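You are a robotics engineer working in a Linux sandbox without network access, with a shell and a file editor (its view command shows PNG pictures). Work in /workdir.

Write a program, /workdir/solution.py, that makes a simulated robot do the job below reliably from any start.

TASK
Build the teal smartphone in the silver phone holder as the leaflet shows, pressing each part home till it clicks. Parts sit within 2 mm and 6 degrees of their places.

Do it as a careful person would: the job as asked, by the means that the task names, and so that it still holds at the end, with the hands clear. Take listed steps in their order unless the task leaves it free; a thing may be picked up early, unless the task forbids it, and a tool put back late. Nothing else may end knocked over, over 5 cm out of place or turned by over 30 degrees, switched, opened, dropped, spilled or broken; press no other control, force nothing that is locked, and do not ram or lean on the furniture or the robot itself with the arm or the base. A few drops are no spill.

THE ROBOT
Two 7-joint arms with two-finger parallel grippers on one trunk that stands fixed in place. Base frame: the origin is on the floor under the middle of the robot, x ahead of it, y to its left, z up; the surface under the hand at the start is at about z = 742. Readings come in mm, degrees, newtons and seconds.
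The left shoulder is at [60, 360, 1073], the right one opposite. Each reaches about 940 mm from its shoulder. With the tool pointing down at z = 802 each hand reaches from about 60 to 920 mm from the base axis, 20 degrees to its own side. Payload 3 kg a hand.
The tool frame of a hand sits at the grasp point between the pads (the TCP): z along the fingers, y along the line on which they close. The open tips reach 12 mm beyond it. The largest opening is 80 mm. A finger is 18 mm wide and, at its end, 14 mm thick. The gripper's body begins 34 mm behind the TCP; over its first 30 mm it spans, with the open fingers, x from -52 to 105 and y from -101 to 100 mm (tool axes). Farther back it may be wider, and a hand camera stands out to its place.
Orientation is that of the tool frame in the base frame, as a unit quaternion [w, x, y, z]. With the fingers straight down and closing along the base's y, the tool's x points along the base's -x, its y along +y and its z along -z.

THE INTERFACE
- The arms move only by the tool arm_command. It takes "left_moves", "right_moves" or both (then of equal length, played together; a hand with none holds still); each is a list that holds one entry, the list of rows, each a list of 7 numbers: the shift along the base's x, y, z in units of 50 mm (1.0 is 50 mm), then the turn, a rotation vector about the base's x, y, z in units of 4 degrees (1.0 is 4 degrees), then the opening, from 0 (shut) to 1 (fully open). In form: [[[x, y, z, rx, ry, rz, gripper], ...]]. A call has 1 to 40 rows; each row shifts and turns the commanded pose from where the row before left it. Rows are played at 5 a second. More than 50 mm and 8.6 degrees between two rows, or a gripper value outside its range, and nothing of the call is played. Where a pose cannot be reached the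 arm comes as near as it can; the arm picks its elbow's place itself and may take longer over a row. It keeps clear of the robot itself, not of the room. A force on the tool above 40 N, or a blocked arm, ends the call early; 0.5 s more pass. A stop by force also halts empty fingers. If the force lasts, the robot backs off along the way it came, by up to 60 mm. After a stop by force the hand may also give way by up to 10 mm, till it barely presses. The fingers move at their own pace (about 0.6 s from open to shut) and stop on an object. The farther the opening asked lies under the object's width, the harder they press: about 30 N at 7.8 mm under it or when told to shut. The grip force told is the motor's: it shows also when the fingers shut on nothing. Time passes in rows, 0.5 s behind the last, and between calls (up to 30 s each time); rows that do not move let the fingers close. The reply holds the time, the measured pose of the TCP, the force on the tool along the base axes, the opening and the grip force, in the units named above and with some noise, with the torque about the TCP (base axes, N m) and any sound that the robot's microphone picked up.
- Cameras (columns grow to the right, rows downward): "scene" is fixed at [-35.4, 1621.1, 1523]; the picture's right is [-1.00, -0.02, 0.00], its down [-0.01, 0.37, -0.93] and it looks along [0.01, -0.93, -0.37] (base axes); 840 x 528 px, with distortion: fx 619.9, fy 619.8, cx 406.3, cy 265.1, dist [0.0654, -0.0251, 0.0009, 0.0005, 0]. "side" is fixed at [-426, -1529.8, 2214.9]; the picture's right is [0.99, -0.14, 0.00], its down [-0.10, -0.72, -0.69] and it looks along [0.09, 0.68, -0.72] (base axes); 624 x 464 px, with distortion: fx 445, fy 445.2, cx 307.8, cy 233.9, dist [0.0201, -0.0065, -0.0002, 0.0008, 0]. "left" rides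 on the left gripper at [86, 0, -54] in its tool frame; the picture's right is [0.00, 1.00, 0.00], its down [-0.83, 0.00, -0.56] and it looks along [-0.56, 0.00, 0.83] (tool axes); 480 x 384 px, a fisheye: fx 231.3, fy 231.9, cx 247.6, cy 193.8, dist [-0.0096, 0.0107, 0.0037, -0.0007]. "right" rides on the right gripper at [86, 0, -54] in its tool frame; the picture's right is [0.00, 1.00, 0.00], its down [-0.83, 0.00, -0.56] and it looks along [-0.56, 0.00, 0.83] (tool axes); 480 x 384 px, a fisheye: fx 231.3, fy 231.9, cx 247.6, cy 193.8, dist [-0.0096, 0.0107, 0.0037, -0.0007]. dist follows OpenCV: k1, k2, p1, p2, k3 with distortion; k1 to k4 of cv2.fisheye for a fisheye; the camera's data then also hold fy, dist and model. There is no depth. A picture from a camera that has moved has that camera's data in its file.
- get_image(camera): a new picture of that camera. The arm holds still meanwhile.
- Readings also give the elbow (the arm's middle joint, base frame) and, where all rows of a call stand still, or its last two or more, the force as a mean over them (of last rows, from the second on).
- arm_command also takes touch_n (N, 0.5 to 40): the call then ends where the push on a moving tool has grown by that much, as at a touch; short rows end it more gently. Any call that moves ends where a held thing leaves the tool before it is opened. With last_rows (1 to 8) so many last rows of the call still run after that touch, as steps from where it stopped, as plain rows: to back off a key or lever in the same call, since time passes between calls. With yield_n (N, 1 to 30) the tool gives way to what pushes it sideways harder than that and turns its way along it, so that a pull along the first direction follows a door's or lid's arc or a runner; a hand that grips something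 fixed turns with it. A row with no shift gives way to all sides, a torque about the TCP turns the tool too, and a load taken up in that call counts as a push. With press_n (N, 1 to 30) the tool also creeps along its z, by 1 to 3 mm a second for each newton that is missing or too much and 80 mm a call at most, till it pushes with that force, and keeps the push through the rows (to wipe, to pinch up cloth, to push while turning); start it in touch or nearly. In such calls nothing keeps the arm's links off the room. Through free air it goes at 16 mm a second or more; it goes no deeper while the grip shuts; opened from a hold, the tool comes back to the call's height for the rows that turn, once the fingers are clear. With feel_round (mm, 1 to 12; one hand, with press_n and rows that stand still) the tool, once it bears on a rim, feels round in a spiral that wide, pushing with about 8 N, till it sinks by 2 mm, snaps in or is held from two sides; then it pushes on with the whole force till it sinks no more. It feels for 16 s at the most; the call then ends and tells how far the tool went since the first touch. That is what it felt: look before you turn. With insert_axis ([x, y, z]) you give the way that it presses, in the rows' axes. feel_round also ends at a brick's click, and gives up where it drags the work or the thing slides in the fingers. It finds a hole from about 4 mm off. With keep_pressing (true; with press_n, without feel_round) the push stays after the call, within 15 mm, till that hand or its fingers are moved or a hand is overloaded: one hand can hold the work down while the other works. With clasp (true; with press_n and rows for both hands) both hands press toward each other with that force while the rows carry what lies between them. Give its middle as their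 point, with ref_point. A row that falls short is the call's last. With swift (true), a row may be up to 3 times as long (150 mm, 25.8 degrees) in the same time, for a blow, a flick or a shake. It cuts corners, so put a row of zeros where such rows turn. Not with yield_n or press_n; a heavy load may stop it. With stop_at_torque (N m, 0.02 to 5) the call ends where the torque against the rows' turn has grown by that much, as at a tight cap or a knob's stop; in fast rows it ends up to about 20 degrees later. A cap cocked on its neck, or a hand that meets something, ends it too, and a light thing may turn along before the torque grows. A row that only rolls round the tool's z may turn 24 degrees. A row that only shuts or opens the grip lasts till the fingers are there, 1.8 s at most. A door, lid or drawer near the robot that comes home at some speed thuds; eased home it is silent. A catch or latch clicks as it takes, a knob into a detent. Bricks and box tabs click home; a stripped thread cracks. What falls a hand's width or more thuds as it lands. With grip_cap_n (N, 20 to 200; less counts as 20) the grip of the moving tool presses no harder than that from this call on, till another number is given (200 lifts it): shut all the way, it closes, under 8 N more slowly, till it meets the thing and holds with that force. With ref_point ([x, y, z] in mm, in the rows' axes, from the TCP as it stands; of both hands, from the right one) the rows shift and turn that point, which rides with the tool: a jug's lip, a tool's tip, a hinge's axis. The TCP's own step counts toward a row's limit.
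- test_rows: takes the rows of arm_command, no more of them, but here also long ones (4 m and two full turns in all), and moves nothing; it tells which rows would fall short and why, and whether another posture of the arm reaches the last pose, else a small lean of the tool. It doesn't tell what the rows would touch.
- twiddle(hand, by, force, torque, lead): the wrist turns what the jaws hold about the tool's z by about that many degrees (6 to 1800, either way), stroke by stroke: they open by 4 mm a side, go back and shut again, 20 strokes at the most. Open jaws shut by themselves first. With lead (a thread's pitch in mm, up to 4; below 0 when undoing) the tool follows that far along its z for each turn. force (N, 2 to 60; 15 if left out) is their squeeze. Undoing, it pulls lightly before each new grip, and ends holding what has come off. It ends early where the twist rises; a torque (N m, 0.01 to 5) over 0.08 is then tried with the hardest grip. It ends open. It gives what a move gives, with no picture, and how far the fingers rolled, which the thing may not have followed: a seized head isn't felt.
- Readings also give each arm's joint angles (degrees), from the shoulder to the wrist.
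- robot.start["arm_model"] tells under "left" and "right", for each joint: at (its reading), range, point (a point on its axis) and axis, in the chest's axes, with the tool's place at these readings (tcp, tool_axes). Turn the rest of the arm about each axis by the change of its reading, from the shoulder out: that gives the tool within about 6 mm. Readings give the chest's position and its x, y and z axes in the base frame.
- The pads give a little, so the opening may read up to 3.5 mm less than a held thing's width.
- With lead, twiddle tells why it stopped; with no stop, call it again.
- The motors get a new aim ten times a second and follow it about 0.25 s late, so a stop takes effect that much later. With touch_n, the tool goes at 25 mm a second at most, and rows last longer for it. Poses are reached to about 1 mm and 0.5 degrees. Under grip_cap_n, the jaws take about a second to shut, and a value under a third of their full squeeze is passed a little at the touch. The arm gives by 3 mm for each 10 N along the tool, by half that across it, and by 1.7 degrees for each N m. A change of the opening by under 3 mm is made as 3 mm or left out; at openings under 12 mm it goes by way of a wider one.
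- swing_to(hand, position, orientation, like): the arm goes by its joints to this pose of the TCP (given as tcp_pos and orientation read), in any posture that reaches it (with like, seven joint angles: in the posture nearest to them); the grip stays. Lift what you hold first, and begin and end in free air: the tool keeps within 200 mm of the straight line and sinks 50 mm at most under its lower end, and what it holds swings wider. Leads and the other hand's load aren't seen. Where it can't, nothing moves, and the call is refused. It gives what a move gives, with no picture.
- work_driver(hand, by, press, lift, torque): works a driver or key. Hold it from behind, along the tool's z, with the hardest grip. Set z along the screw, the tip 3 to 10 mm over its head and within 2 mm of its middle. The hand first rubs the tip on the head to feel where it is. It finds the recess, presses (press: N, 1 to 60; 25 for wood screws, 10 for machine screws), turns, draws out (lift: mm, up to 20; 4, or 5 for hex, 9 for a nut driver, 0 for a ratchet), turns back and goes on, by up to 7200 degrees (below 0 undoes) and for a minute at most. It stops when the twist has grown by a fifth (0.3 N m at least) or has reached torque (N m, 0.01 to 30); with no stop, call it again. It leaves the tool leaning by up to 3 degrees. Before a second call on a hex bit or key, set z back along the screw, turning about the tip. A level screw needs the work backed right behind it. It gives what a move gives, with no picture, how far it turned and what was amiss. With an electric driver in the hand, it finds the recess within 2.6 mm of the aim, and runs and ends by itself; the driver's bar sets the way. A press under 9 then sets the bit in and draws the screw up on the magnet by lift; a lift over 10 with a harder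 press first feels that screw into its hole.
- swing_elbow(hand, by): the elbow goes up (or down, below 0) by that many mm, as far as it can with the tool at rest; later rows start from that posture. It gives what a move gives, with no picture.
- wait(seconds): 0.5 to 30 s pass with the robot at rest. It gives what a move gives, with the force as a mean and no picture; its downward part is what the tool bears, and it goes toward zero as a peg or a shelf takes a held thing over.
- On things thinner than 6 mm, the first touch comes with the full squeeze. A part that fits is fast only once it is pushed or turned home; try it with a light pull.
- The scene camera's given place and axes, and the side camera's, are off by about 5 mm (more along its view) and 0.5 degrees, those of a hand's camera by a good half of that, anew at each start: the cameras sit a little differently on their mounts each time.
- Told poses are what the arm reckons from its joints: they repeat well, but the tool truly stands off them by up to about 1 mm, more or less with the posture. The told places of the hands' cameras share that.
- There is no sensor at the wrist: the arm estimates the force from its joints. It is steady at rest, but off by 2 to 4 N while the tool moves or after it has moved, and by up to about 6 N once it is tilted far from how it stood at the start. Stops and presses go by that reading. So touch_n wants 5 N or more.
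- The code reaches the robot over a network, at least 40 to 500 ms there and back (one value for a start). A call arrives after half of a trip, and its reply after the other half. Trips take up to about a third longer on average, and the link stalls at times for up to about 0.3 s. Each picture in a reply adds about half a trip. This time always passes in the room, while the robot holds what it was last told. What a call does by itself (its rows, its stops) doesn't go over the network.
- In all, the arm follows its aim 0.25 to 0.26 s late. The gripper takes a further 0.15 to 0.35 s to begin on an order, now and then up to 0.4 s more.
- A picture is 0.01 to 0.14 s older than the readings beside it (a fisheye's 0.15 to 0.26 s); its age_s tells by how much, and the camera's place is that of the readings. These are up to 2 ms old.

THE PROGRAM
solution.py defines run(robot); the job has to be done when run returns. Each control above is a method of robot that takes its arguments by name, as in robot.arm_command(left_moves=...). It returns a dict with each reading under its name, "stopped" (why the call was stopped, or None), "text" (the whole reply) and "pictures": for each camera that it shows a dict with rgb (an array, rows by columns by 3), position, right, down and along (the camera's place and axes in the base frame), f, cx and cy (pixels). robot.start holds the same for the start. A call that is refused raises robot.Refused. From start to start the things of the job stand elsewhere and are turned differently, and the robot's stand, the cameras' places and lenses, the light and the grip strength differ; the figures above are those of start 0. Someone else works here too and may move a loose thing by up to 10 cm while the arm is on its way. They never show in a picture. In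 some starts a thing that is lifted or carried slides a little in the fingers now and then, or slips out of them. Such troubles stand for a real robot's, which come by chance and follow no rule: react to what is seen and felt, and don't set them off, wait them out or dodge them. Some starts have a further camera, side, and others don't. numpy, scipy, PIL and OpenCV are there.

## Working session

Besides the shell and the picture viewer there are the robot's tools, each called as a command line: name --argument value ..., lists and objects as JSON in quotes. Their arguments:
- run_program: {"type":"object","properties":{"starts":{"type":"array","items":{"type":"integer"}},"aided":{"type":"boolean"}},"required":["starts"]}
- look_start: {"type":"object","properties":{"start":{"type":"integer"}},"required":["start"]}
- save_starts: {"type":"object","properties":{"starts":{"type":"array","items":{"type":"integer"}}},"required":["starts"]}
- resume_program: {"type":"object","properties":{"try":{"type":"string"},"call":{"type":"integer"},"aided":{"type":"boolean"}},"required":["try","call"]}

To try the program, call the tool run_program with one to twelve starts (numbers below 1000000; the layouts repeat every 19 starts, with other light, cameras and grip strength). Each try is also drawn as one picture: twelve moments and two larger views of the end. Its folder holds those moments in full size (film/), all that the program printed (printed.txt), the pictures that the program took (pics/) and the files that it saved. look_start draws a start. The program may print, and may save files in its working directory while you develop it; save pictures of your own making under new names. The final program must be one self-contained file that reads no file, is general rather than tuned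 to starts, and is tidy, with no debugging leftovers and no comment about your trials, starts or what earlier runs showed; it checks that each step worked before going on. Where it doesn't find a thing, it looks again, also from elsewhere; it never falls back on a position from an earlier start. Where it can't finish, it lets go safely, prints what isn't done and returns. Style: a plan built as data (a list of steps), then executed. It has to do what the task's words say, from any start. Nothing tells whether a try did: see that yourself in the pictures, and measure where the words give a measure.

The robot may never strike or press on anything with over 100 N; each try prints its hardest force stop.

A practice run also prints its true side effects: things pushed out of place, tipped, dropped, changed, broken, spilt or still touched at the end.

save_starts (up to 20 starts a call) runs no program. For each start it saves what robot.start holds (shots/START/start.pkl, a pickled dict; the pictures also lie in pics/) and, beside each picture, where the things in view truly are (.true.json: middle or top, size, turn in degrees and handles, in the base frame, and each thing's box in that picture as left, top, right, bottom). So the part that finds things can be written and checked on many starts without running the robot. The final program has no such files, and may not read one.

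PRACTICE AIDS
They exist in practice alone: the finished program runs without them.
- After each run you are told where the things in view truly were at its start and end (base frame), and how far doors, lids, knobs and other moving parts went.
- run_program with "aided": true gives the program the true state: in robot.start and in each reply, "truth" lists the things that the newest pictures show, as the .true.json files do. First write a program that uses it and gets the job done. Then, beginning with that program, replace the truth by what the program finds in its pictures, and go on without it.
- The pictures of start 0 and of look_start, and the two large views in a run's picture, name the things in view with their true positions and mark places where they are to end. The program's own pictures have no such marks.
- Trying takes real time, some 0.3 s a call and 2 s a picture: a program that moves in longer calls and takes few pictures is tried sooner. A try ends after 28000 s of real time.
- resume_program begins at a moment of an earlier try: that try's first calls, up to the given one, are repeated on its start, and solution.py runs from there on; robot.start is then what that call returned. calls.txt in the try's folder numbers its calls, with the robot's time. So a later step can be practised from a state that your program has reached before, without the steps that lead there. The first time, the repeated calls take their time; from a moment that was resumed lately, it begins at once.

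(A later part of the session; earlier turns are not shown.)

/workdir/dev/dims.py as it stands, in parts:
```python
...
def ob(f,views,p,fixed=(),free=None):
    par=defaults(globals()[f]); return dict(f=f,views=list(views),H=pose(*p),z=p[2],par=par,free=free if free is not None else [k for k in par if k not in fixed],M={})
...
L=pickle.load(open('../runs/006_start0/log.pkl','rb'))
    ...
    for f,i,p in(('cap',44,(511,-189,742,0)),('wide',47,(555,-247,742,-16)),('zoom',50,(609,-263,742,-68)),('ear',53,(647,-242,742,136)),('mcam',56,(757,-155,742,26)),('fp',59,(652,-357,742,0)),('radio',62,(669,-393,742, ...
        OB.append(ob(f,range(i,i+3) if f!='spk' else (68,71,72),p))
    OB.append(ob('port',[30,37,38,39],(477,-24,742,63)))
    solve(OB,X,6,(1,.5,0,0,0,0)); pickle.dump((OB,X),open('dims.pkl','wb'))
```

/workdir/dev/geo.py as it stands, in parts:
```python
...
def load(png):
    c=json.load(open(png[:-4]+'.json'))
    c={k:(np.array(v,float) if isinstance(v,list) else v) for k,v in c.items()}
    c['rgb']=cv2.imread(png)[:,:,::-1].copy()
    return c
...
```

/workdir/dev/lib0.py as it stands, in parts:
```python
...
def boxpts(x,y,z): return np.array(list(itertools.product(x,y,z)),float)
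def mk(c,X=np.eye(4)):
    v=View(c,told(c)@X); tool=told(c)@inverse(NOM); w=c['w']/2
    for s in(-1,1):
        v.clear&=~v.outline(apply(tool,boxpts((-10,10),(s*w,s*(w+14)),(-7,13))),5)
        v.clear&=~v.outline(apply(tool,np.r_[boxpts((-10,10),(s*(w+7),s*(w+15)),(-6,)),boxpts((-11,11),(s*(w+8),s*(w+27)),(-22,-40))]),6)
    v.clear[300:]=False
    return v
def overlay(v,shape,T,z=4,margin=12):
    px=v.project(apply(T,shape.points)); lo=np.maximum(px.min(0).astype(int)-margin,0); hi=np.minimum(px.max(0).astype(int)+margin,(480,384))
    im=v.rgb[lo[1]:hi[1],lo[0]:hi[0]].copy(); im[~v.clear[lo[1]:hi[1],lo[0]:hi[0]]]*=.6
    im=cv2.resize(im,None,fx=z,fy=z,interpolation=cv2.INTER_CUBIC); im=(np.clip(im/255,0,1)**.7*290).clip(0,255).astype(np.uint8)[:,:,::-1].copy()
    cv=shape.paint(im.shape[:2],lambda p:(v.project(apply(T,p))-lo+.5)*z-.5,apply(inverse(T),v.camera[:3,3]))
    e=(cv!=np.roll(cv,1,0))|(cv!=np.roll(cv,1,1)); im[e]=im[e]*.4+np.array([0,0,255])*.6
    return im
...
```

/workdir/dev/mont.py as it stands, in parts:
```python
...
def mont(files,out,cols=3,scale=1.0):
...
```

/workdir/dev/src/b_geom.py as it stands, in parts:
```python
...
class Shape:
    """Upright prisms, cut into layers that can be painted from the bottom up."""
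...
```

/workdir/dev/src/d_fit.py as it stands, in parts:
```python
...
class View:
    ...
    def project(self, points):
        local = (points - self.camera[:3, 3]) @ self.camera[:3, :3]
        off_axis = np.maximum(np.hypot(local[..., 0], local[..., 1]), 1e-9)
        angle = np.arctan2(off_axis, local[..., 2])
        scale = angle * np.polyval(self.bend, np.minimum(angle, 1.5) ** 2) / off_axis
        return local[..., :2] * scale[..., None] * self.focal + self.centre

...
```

```bash
cd /workdir/dev; python3 - <<'E'
s=open('dims.py').read()
s=s.replace("OB.append(ob(f,range(i,i+3) if f!='spk' else (68,71,72),p))","OB.append(ob(f,auto(p,range(41,74)),p))").replace("[30,37,38,39]","auto((477,-24,742),range(19,41))")
s=s.replace("BLUR=.7","""def auto(p,rng,n=5):
    c=[]
    for i in rng:
        v=mk(L[i]); P=np.array(p[:3])+boxpts((-12,12),(-12,12),(3,)); u=v.project(P).astype(int)
        if (u>5).all() and (u<(475,380)).all() and v.clear[u[:,1],u[:,0]].all(): c.append((np.linalg.norm(v.camera[:3,3]-p[:3]),i))
    return [i for d,i in sorted(c)[:n]]
BLUR=.7""")
open('dims.py','w').write(s)
E
time python3 dims.py 2>&1 | tail -50
```

```text
0 {'left': array([-1.13, -3.41, -3.37,  0.22, -0.26, -0.25]), 'right': array([ 1.22,  0.23,  4.69,  0.1 , -0.38,  0.02])} 0.8494277510249922
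1 {'left': array([-1.12, -3.49, -3.38,  0.2 , -0.26, -0.25]), 'right': array([ 1.19,  0.18,  4.81,  0.09, -0.37,  0.05])} 0.8374542958731234
2 {'left': array([-1.16, -3.53, -3.44,  0.17, -0.24, -0.28]), 'right': array([ 1.17,  0.08,  4.94,  0.06, -0.36,  0.05])} 0.8202005503335591
3 {'left': array([-1.15, -3.5 , -3.51,  0.16, -0.25, -0.26]), 'right': array([ 1.19,  0.04,  4.99,  0.04, -0.36,  0.06])} 0.8262793251578777
4 {'left': array([-1.17, -3.48, -3.59,  0.15, -0.24, -0.27]), 'right': array([ 1.17,  0.02,  5.01,  0.03, -0.35,  0.05])} 0.8268436373771395
5 {'left': array([-1.14, -3.48, -3.62,  0.15, -0.25, -0.24]), 'right': array([ 1.2 ,  0.05,  5.02,  0.04, -0.36,  0.06])} 0.827022917800782
holder [630.51 -79.08 743.47 -90.     0.18] score 0.73 rms [0.21 0.34 0.14 0.09 0.09 0.05]
     W=93.73, L=179.21, r=7.16, H=7.12, pw=43.56, pl=111.15, ph=12.67, bx=30.44, by=70.26, bt=4.84, bh=16.48, bl=19.00, be=13.43, t0=76.82, t1=87.67, tw=10.97, sx=40.64, sy=83.65, sd=6.48, sh=9.49
frame [537.73  47.   742.39 -96.79   0.07] score 0.85 rms [0.07 0.14 0.19 0.16 0.11 0.04]
     r=7.74, g=0.91, f=2.85, H=5.10, ww=56.24, wl=136.26, t=1.18, y1=-42.41, y2=14.09, y3=57.77, rh=4.19, rt=0.66, ex=8.63, fw=43.93, fl=45.89, fy=-13.78, cw=29.90, cl=12.00, cy=27.88, gx=16.00, gy=62.41, gw=10.01, gl=5.79, gh=3.50
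cover [ 508.79  151.07  742.02 -100.22    0.09] score 0.79 rms [0.18 0.1  0.21 0.06 0.09 0.03]
     r=7.77, H=10.00, x=16.05, y=46.82, do=14.81, di=12.49, h=1.67, dh=8.80, fy=16.03, fo=17.60, fi=15.76
mainb [ 718.4   179.16  752.33 -106.2     0.24] score 0.62 rms [0.18 0.32 0.5  0.13 0.1  0.09]
     W=51.15, L=40.95, r=1.99(0.2), p=2.67, H=7.15, cl=0.52, t=0.69, h=1.42, x1=-16.22, x2=-0.41, x3=15.50, y1=10.45, x4=-15.94, x5=15.61, y2=-10.41, sw=9.91, sl=13.96, sx=0.12, sy=-10.00, kw=6.81, kl=5.90, ky=-11.91
chg [566.82 236.44 742.27  32.82   0.09] score 0.81 rms [0.15 0.05 0.16 0.04 0.1  0.02]
     W=52.36, L=22.98, r=3.94, p=1.05, H=4.92, cl=0.42, t=0.79, h=1.36, x1=-14.54, x2=9.64, x3=20.16, y1=0.02, y2=0.00, y3=0.03, sw=7.52, sl=12.02, sx=-0.03, sy=-4.34
battery [ 743.55  265.88  752.57 -106.28    0.35] score 0.46 rms [0.3  0.08 0.32 0.06 0.05 0.03]
     W=51.04, L=53.32, r=0.09(0.2), H=6.21, s=9.74
cap [ 511.31 -187.92  741.92   -0.66    0.16] score 0.94 rms [0.24 0.32 0.18 0.02 0.03 0.  ]
     W=11.81, H=3.79, a=11.16, b=7.58, c=3.53
wide [ 555.07 -246.72  741.79  -16.31    0.09] score 0.86 rms [0.13 0.07 0.16 0.02 0.01 0.01]
     W=10.92, H=6.26, a=9.31, c=2.99
zoom [ 609.91 -263.02  742.07  -68.16    0.09] score 0.81 rms [0.13 0.09 0.08 0.01 0.01 0.01]
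     W=10.96, L=13.87, H=6.73, a=9.27, c=3.02
ear [ 647.3  -241.39  742.09  135.65    0.14] score 0.95 rms [0.15 0.1  0.14 0.02 0.01 0.04]
     W=15.04, L=7.39, H=5.95, a=10.75, b=3.60
mcam [ 758.89 -153.56  740.97   25.54    0.4 ] score 0.92 rms [0.44 0.6  0.47 0.05 0.03 0.01]
     W=12.98, H=7.07, a=9.60, b=6.50, c=3.20
fp [ 652.53 -356.82  742.68    1.45    0.1 ] score 0.89 rms [0.08 0.09 0.15 0.02 0.02 0.01]
     W=14.93, H=3.06, a=12.03, b=11.00
radio [ 669.17 -392.65  741.92 -178.65    0.13] score 0.83 rms [0.11 0.08 0.06 0.01 0.01 0.02]
     W=13.18, L=14.11, H=4.00, dx=3.52, dy=4.01
vib [ 531.25 -305.97  741.84  -50.62    0.19] score 0.82 rms [0.08 0.12 0.09 0.01 0.02 0.01]
     W=8.05, L=14.06, H=4.86, a=4.99, b=7.96
proc [ 515.37 -374.79  741.87 -105.95    0.06] score 0.88 rms [0.13 0.07 0.08 0.02 0.02 0.02]
     W=15.94, L=13.97, H=4.11, dx=5.00, dy=4.01
spk [ 467.4  -416.97  741.47  -17.85    0.1 ] score 0.91 rms [0.2  0.33 0.21 0.03 0.01 0.01]
     W=16.88, L=14.86, H=6.17, a=13.20, b=11.23, t=1.49
port [477.31 -23.61 741.83  63.28   0.14] score 0.91 rms [0.17 0.18 0.23 0.01 0.01 0.01]
     W=6.91, L=12.82, H=5.38, a=4.05, b=1.55, d=4.00
real	1m14.650s
user	2m5.651s
sys	0m2.981s
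```

```bash
cd /workdir/dev; cat > ov.py <<'E'
from dims import *
OB,X=pickle.load(open('dims.pkl','rb'))
def ov(name,k,z):
    o=[o for o in OB if o['f']==name][0]; i=o['views'][k]; v=mk(L[i]); return overlay(v,Shape(globals()[name](**o['par'])),v.camera@o['M'][i],z)
if __name__=='__main__':
    mont([ov('mainb',0,6),ov('mainb',2,6),ov('chg',1,6),ov('chg',4,6),ov('battery',1,5),ov('battery',0,5)],'../v/a.png',3,1)
    v=mk(L[35]); a=cv2.resize((v.rgb[150:270,110:300,::-1]/255)**.55*300,None,fx=8,fy=8,interpolation=cv2.INTER_CUBIC).clip(0,255).astype(np.uint8)
    v=mk(L[40]); b=cv2.resize((v.rgb[100:260,210:400,::-1]/255)**.55*300,None,fx=6,fy=6,interpolation=cv2.INTER_CUBIC).clip(0,255).astype(np.uint8)
    mont([a,b],'../v/b.png',1,.8)
E
python3 ov.py
```

```text
(no output)
```

View /workdir/v/a.png

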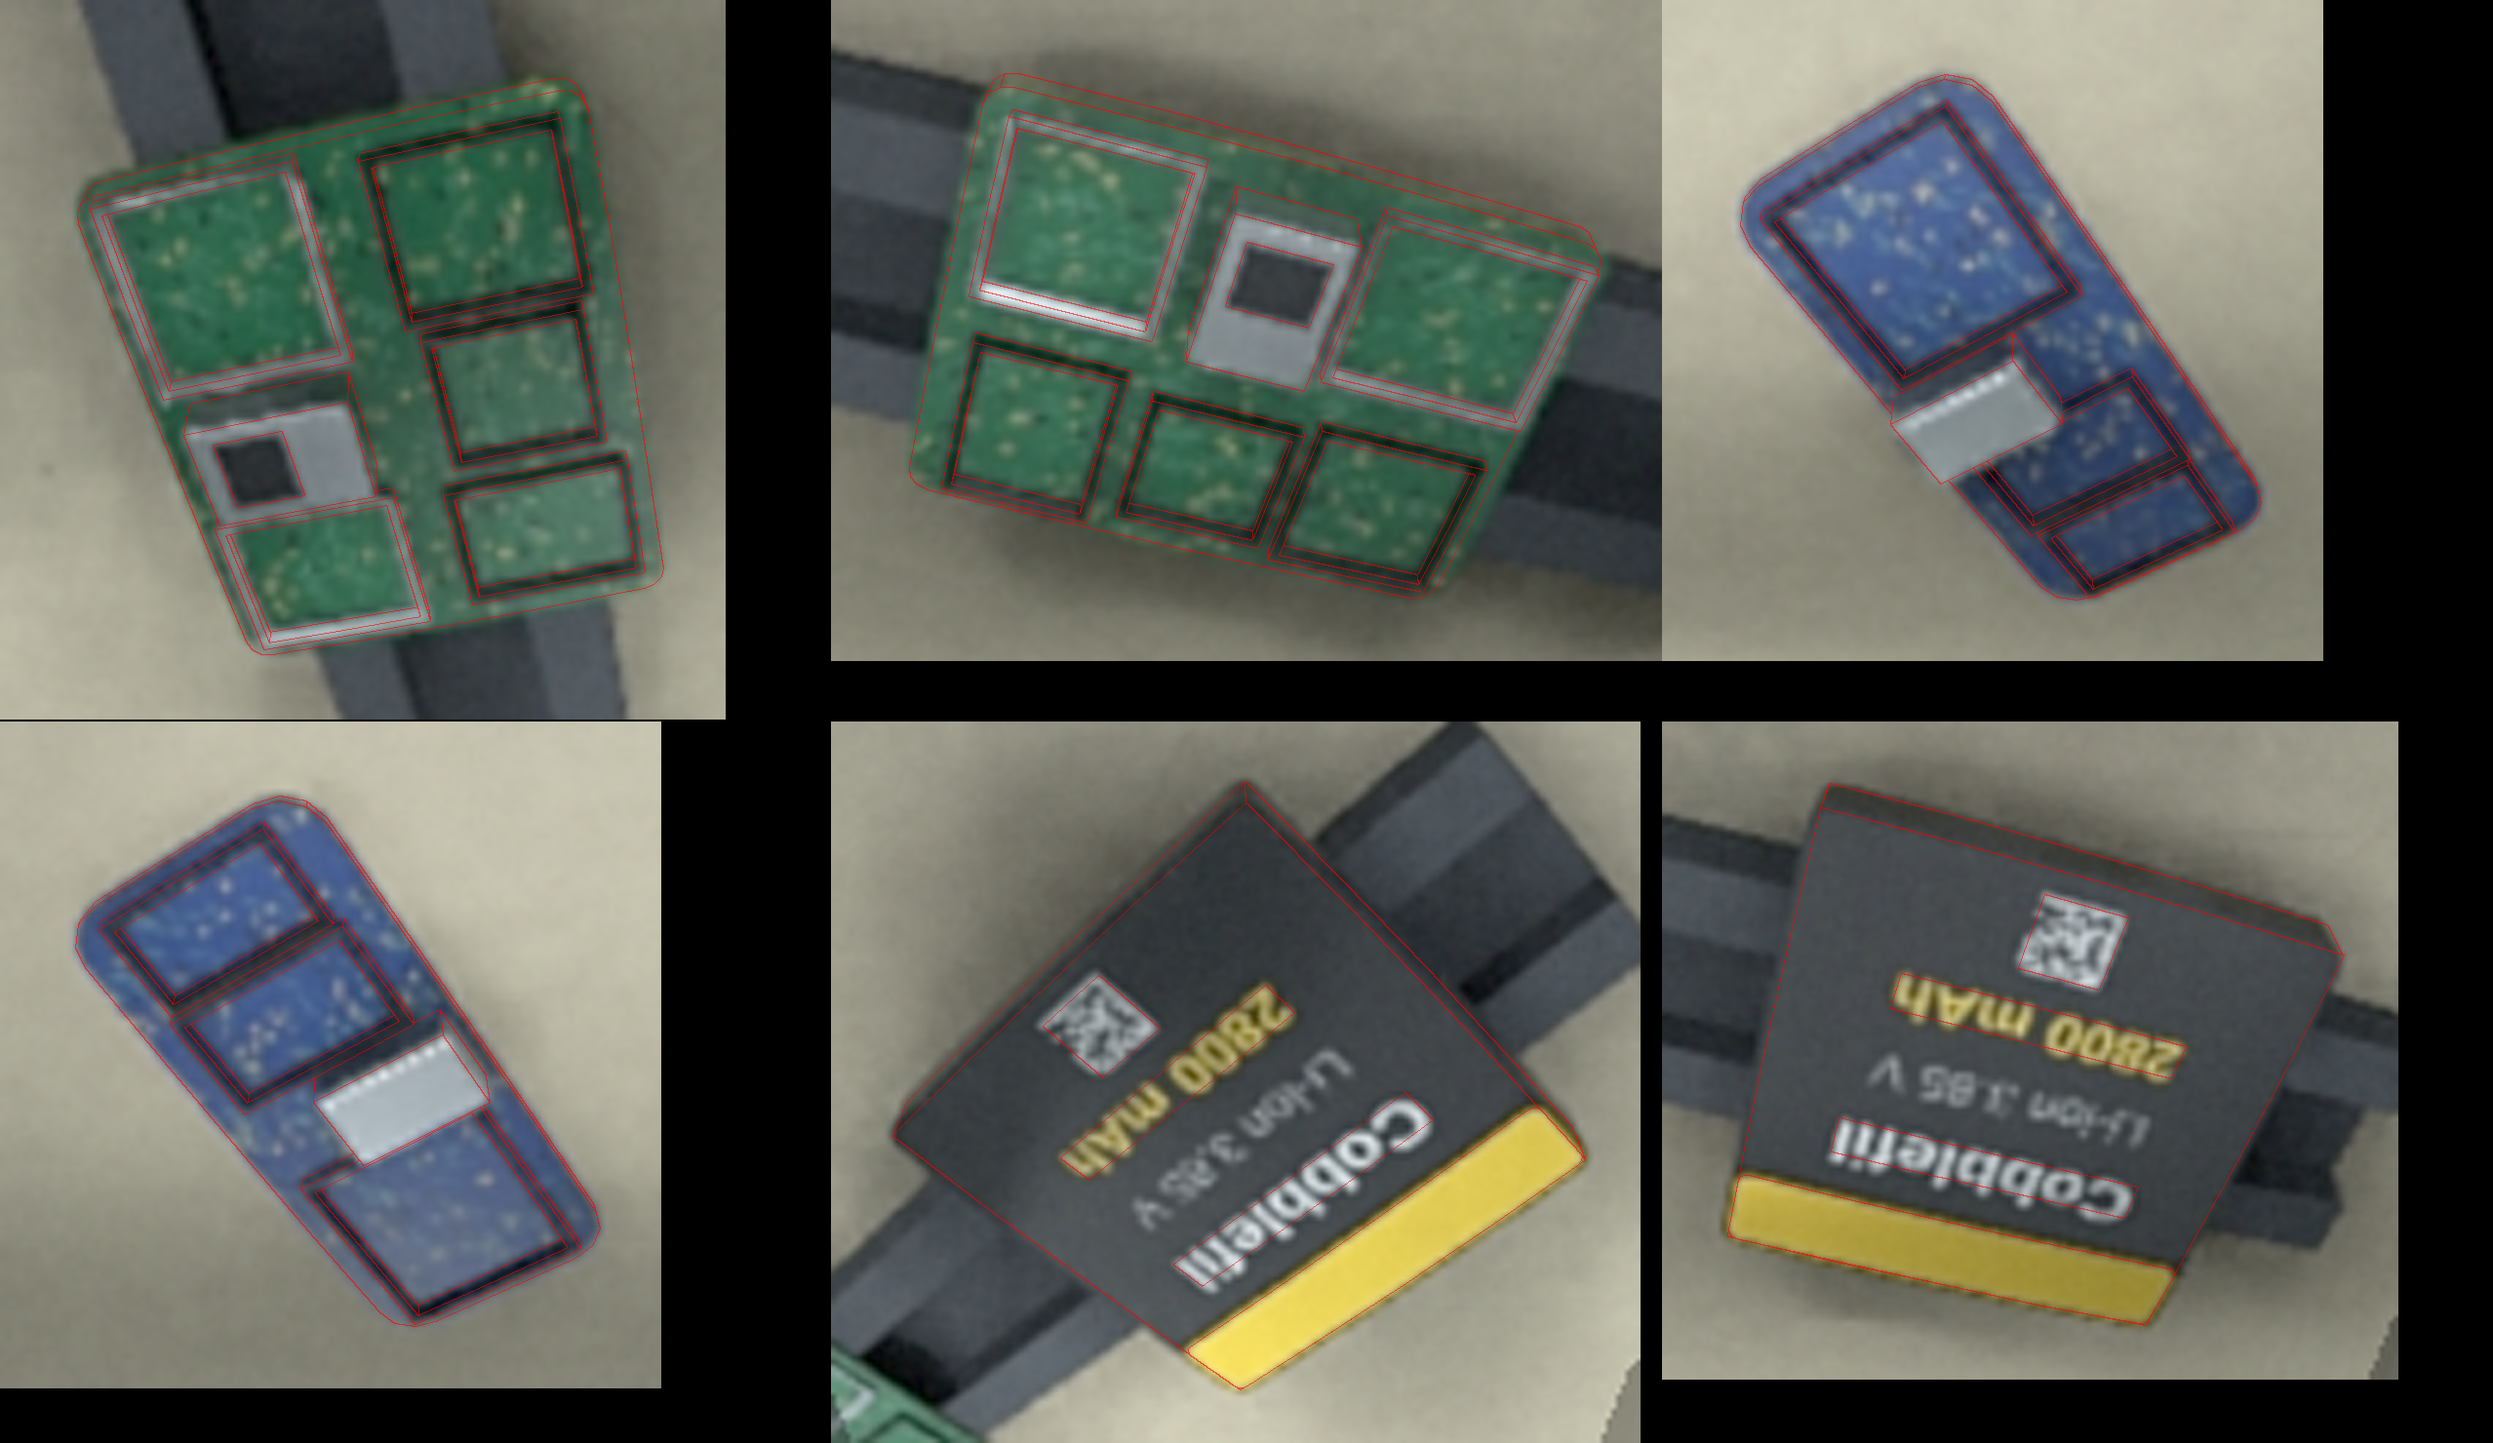

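View /workdir/v/b.png

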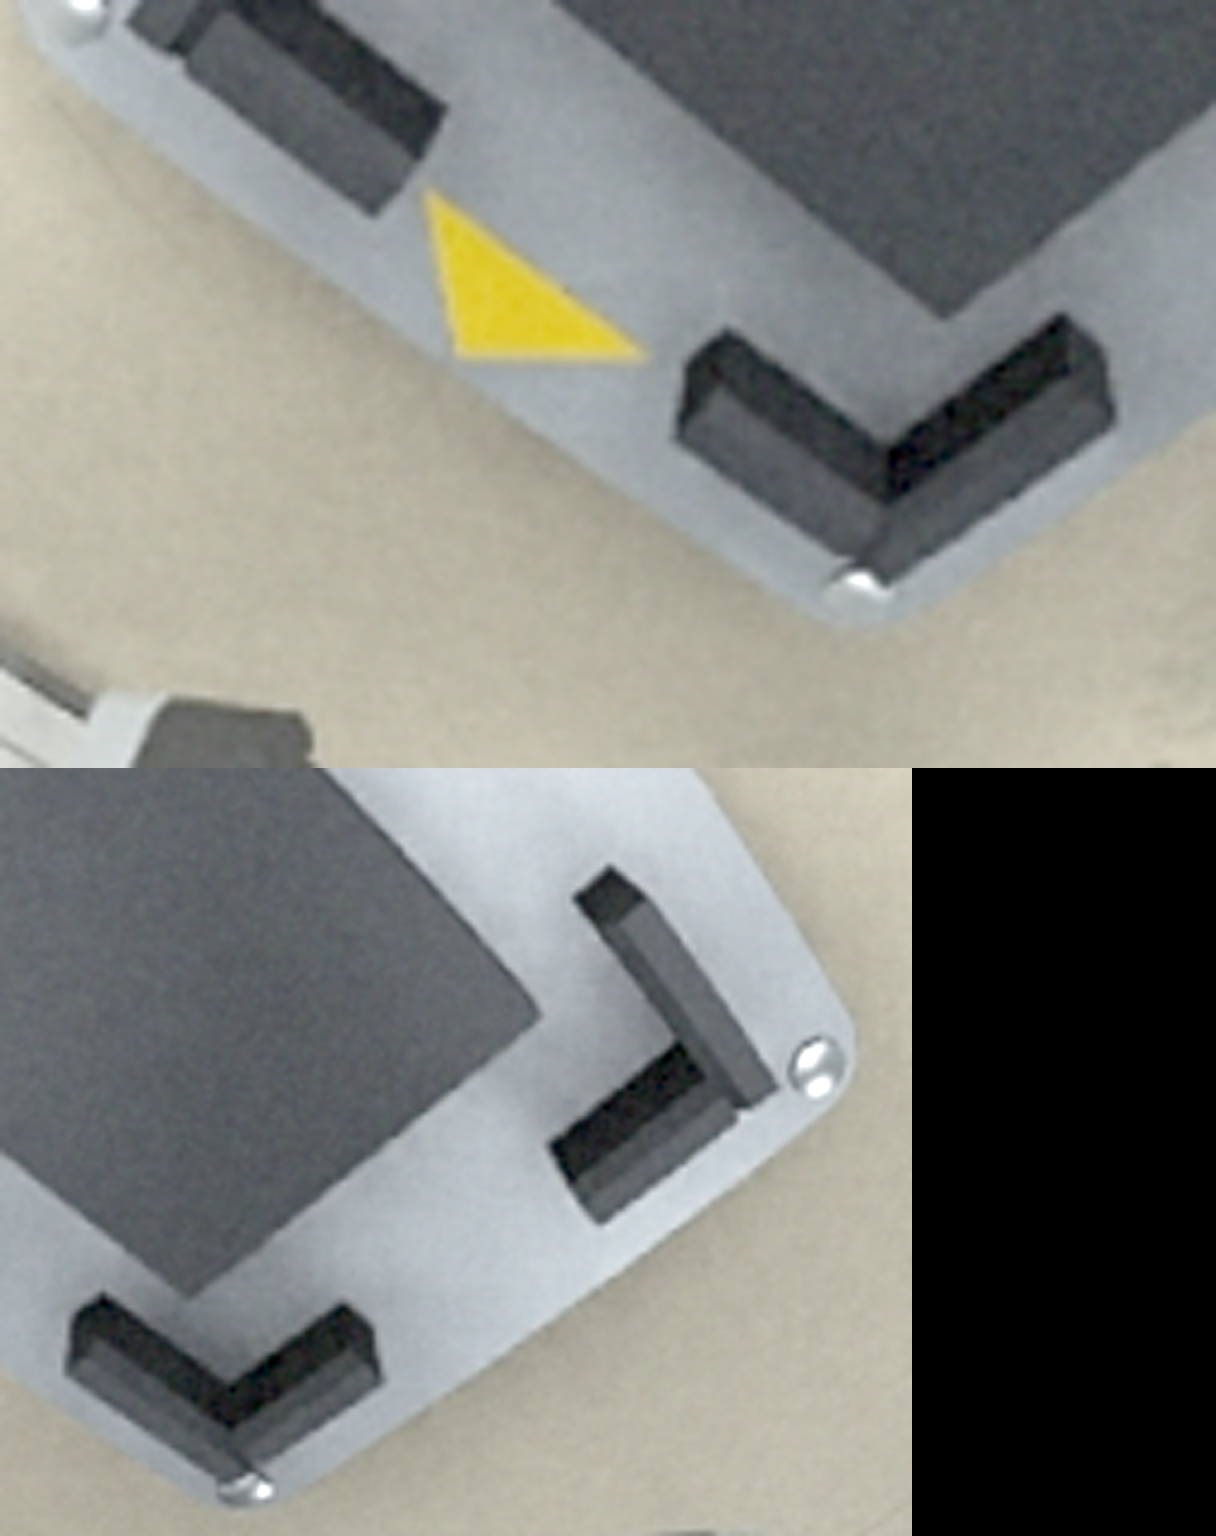

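```bash
cd /workdir; ls; ls dev dev/src runs; cat dev/base.py; cat dev/src/a_head.py dev/src/b_geom.py
```

```text
dev
pics
runs
shots
solution.py
start0
v
dev:
ba.py
base.py
cal6.pkl
dims.pkl
dims.py
e1.py
e2.py
e3.py
e4.py
e5.py
geo.py
grid.py
lib0.py
models0.py
mont.py
ov.py
src
t1.py

dev/src:
a_head.py
b_geom.py
d_fit.py

runs:
002_start0
003_start0
004_start0
005_start0
006_start0
import numpy as np, cv2, json, pickle, time
from scipy.spatial.transform import Rotation as Rot
DOWN=np.diag([-1.,1,-1])
def q2R(q): return Rot.from_quat([q[1],q[2],q[3],q[0]]).as_matrix()
def Rz(d): return Rot.from_euler('z',d,degrees=True).as_matrix()
def Ry(d): return Rot.from_euler('y',d,degrees=True).as_matrix()
def Rx(d): return Rot.from_euler('x',d,degrees=True).as_matrix()
CAM=np.array([86.,0,-54])
class B:
    def __init__(s,robot):
        s.r=robot; s.last=robot.start; s.g={h:min(1,robot.start[h+'_grip_width']/80) for h in('left','right')}; s.log=[]
        for h in s.g:
            if robot.start[h+'_finger_force']>5: s.g[h]=0
        s.cmd={h:s.pose(h) for h in s.g}
    def pose(s,h): return np.array(s.last[h+'_tcp_pos'],float),q2R(s.last[h+'_orientation'])
    def go(s,h,p=None,R=None,g=None,step=45,hold=0,quiet=False,**kw):
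        p0,R0=s.cmd[h]
        p=p0 if p is None else np.array(p,float); R=R0 if R is None else R
        if g is not None: s.g[h]=g
        rv=np.degrees(Rot.from_matrix(R@R0.T).as_rotvec())
        n=max(1,int(np.ceil(np.linalg.norm(p-p0)/step)),int(np.ceil(np.linalg.norm(rv)/8)))
        rows=[list((p-p0)/n/50)+list(rv/n/4)+[s.g[h]]]*n+[[0]*6+[s.g[h]]]*hold
        s.last=s.r.arm_command(**{h+'_moves':[[[float(x) for x in r] for r in rows]]},**kw)
        p1,R1=s.pose(h); s.cmd[h]=(p,R)
        if s.last['stopped'] or np.linalg.norm(p1-p)>3 or 'press_n' in kw: s.cmd[h]=(p1,R1)
        extra=s.last['text'].split('chest axes')[-1].split('\n')[1:]
        if not quiet or extra: print(h,'go',p.round(1),'at',p1,np.degrees(Rot.from_matrix(R1@R.T).as_rotvec()).round(1),s.last['clock'],'F',s.last[h+'_force'],'w',s.last[h+'_grip_width'],s.last[h+'_finger_force'],extra)
        return s.last
    def img(s,h,tag=''):
        r=s.r.get_image(camera=h); c=dict(r['pictures'][h]); c['tag']=tag; c['hand']=h; c['tcp']=s.pose(h); c['w']=s.last[h+'_grip_width']; c['truth']=r.get('truth'); s.log.append(c); return c
    def save(s): pickle.dump(s.log,open('log.pkl','wb'))
"""Builds the teal smartphone in its holder, part by part, as the leaflet shows.

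Every thing is described as a few coloured prisms. Poses come from drawing that
description into the hand cameras' pictures and fitting it to them.
Units are mm, degrees and newtons; poses are 4 x 4 matrices.
"""
import itertools
from collections import namedtuple
from dataclasses import dataclass, field

import cv2
import numpy as np
from scipy.spatial.transform import Rotation


# ---------------------------------------------------------------- poses

def pose(x=0.0, y=0.0, z=0.0, yaw=0.0):
    c, s = np.cos(np.radians(yaw)), np.sin(np.radians(yaw))
    return np.array([[c, -s, 0, x], [s, c, 0, y], [0, 0, 1, z], [0, 0, 0, 1]], float)


def rigid(rotation, position):
    result = np.eye(4)
    result[:3, :3], result[:3, 3] = rotation, position
    return result


def turn(vector):
    return Rotation.from_rotvec(vector, degrees=True).as_matrix()


def turn_between(start, end):
    return Rotation.from_matrix(end[:3, :3] @ start[:3, :3].T).as_rotvec(degrees=True)


def nudged(frame, twist):
    """Shifts a frame and turns it about its own origin, both in its parent's axes."""
    return rigid(turn(twist[3:]) @ frame[:3, :3], frame[:3, 3] + twist[:3])


def twist_between(start, end):
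    return np.r_[end[:3, 3] - start[:3, 3], turn_between(start, end)]


def inverse(frame):
    return rigid(frame[:3, :3].T, -frame[:3, :3].T @ frame[:3, 3])


def apply(frame, points):
    return np.asarray(points, float) @ frame[:3, :3].T + frame[:3, 3]


def yaw_of(frame):
    return np.degrees(np.arctan2(frame[1, 0] - frame[0, 1], frame[0, 0] + frame[1, 1]))


def tilt_of(frame):
    return np.degrees(np.arccos(np.clip(frame[2, 2], -1, 1)))


def levelled(frame):
    return pose(*frame[:3, 3], yaw_of(frame))


def wrapped(angle, period=360.0):
    return (angle + period / 2) % period - period / 2


# ---------------------------------------------------------------- shapes

Prism = namedtuple("Prism", "colour outline bottom top hole")


def rect(width, length, x=0.0, y=0.0, radius=0.0):
    """A rectangle's outline, counter-clockwise, with rounded corners."""
    points = []
    for quarter, (sx, sy) in enumerate([(1, 1), (-1, 1), (-1, -1), (1, -1)]):
        for angle in np.radians(90 * quarter + np.linspace(0, 90, 4 if radius else 1)):
            points.append([x + sx * (width / 2 - radius) + radius * np.cos(angle),
                           y + sy * (length / 2 - radius) + radius * np.sin(angle)])
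    return np.array(points)


def disc(diameter, x=0.0, y=0.0):
    angles = np.linspace(0, 2 * np.pi, 20 if diameter > 3 else 8, endpoint=False)
    return np.c_[x + diameter / 2 * np.cos(angles), y + diameter / 2 * np.sin(angles)]


def solid(colour, outline, bottom, top, hole=None):
    return Prism(colour, np.asarray(outline, float), bottom, top, hole)


def mark(colour, outline, z, hole=None):
    return solid(colour, outline, z, z, hole)


def placed(prisms, frame):
    """The prisms moved by a frame that keeps them upright."""
    def move(outline):
        return None if outline is None else outline @ frame[:2, :2].T + frame[:2, 3]
    return [Prism(p.colour, move(p.outline), p.bottom + frame[2, 3], p.top + frame[2, 3], move(p.hole))
            for p in prisms]


def subdivided(outline, longest=14.0):
    """Adds points along long edges, which the fisheye bends."""
    ends = np.roll(outline, -1, axis=0)
    return np.concatenate([np.linspace(a, b, int(np.linalg.norm(b - a) / longest) + 1, endpoint=False)
                           for a, b in zip(outline, ends)])


class Shape:
    """Upright prisms, cut into layers that can be painted from the bottom up."""

    def __init__(self, prisms):
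        self.prisms = prisms
        self.labels = {("ground", None): 0}
        levels = sorted({round(p.top, 1) for p in prisms})
        self.lids, lid_points, walls, wall_keys = [], [], [], []
        for prism in prisms:
            rings = [subdivided(prism.outline)]
            if prism.hole is not None:
                rings.append(subdivided(prism.hole[::-1]))
            spans = []
            for ring in rings:
                first = sum(map(len, lid_points))
                spans.append(slice(first, first + len(ring)))
                lid_points.append(np.c_[ring, np.full(len(ring), prism.top)])
            self.lids.append((round(prism.top, 1), self.label(prism.colour, None), spans))
            if prism.top == prism.bottom:
                continue
            cuts = [prism.bottom] + [z for z in levels if prism.bottom < z < round(prism.top, 1)] + [prism.top]
            for ring in rings:
                for a, b in zip(ring, np.roll(ring, -1, axis=0)):
                    facing = int(np.round(np.arctan2(a[0] - b[0], b[1] - a[1]) / (np.pi / 2))) % 4
                    for low, high in zip(cuts, cuts[1:]):
                        walls.append([[*a, low], [*b, low], [*b, high], [*a, high]])
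                        wall_keys.append((round(high, 1), self.label(prism.colour, facing)))
        self.lid_points = np.concatenate(lid_points)
        self.walls = np.array(walls).reshape(-1, 4, 3)
        self.wall_keys = wall_keys
        self.points = np.concatenate([self.lid_points, self.walls[:, 0]])
        self.height = self.points[:, 2].max()
        self.radius = np.linalg.norm(self.points[:, :2], axis=1).max()

    def label(self, colour, facing):
        return self.labels.setdefault((colour, facing), len(self.labels))

    def colours(self):
        return np.array([np.multiply(COLOURS[name], 1.0 if facing is None else SIDE_SHADE)
                         for name, facing in self.labels], np.float32)

    def paint(self, size, project, eye):
        """Label picture of the shape as seen from eye, given in the shape's own axes."""
        canvas = np.zeros(size, np.uint8)
        along, sight = self.walls[:, 1] - self.walls[:, 0], eye - self.walls[:, :2].mean(axis=1)
        seen = np.flatnonzero(along[:, 1] * sight[:, 0] > along[:, 0] * sight[:, 1])
        wall_pixels = np.round(project(self.walls[seen]) * 16).astype(np.int32)
        lid_pixels = np.round(project(self.lid_points) * 16).astype(np.int32)
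        distance = np.linalg.norm(sight[:, :2], axis=1)
        jobs = [(self.wall_keys[i][0], -distance[i], self.wall_keys[i][1], [quad]) for i, quad in zip(seen, wall_pixels)]
        jobs += [(z, order, label, [lid_pixels[s] for s in spans]) for order, (z, label, spans) in enumerate(self.lids)]
        for _, _, label, rings in sorted(jobs, key=lambda job: job[:2]):
            cv2.fillPoly(canvas, rings, label, cv2.LINE_8, 4)
        return canvas
```

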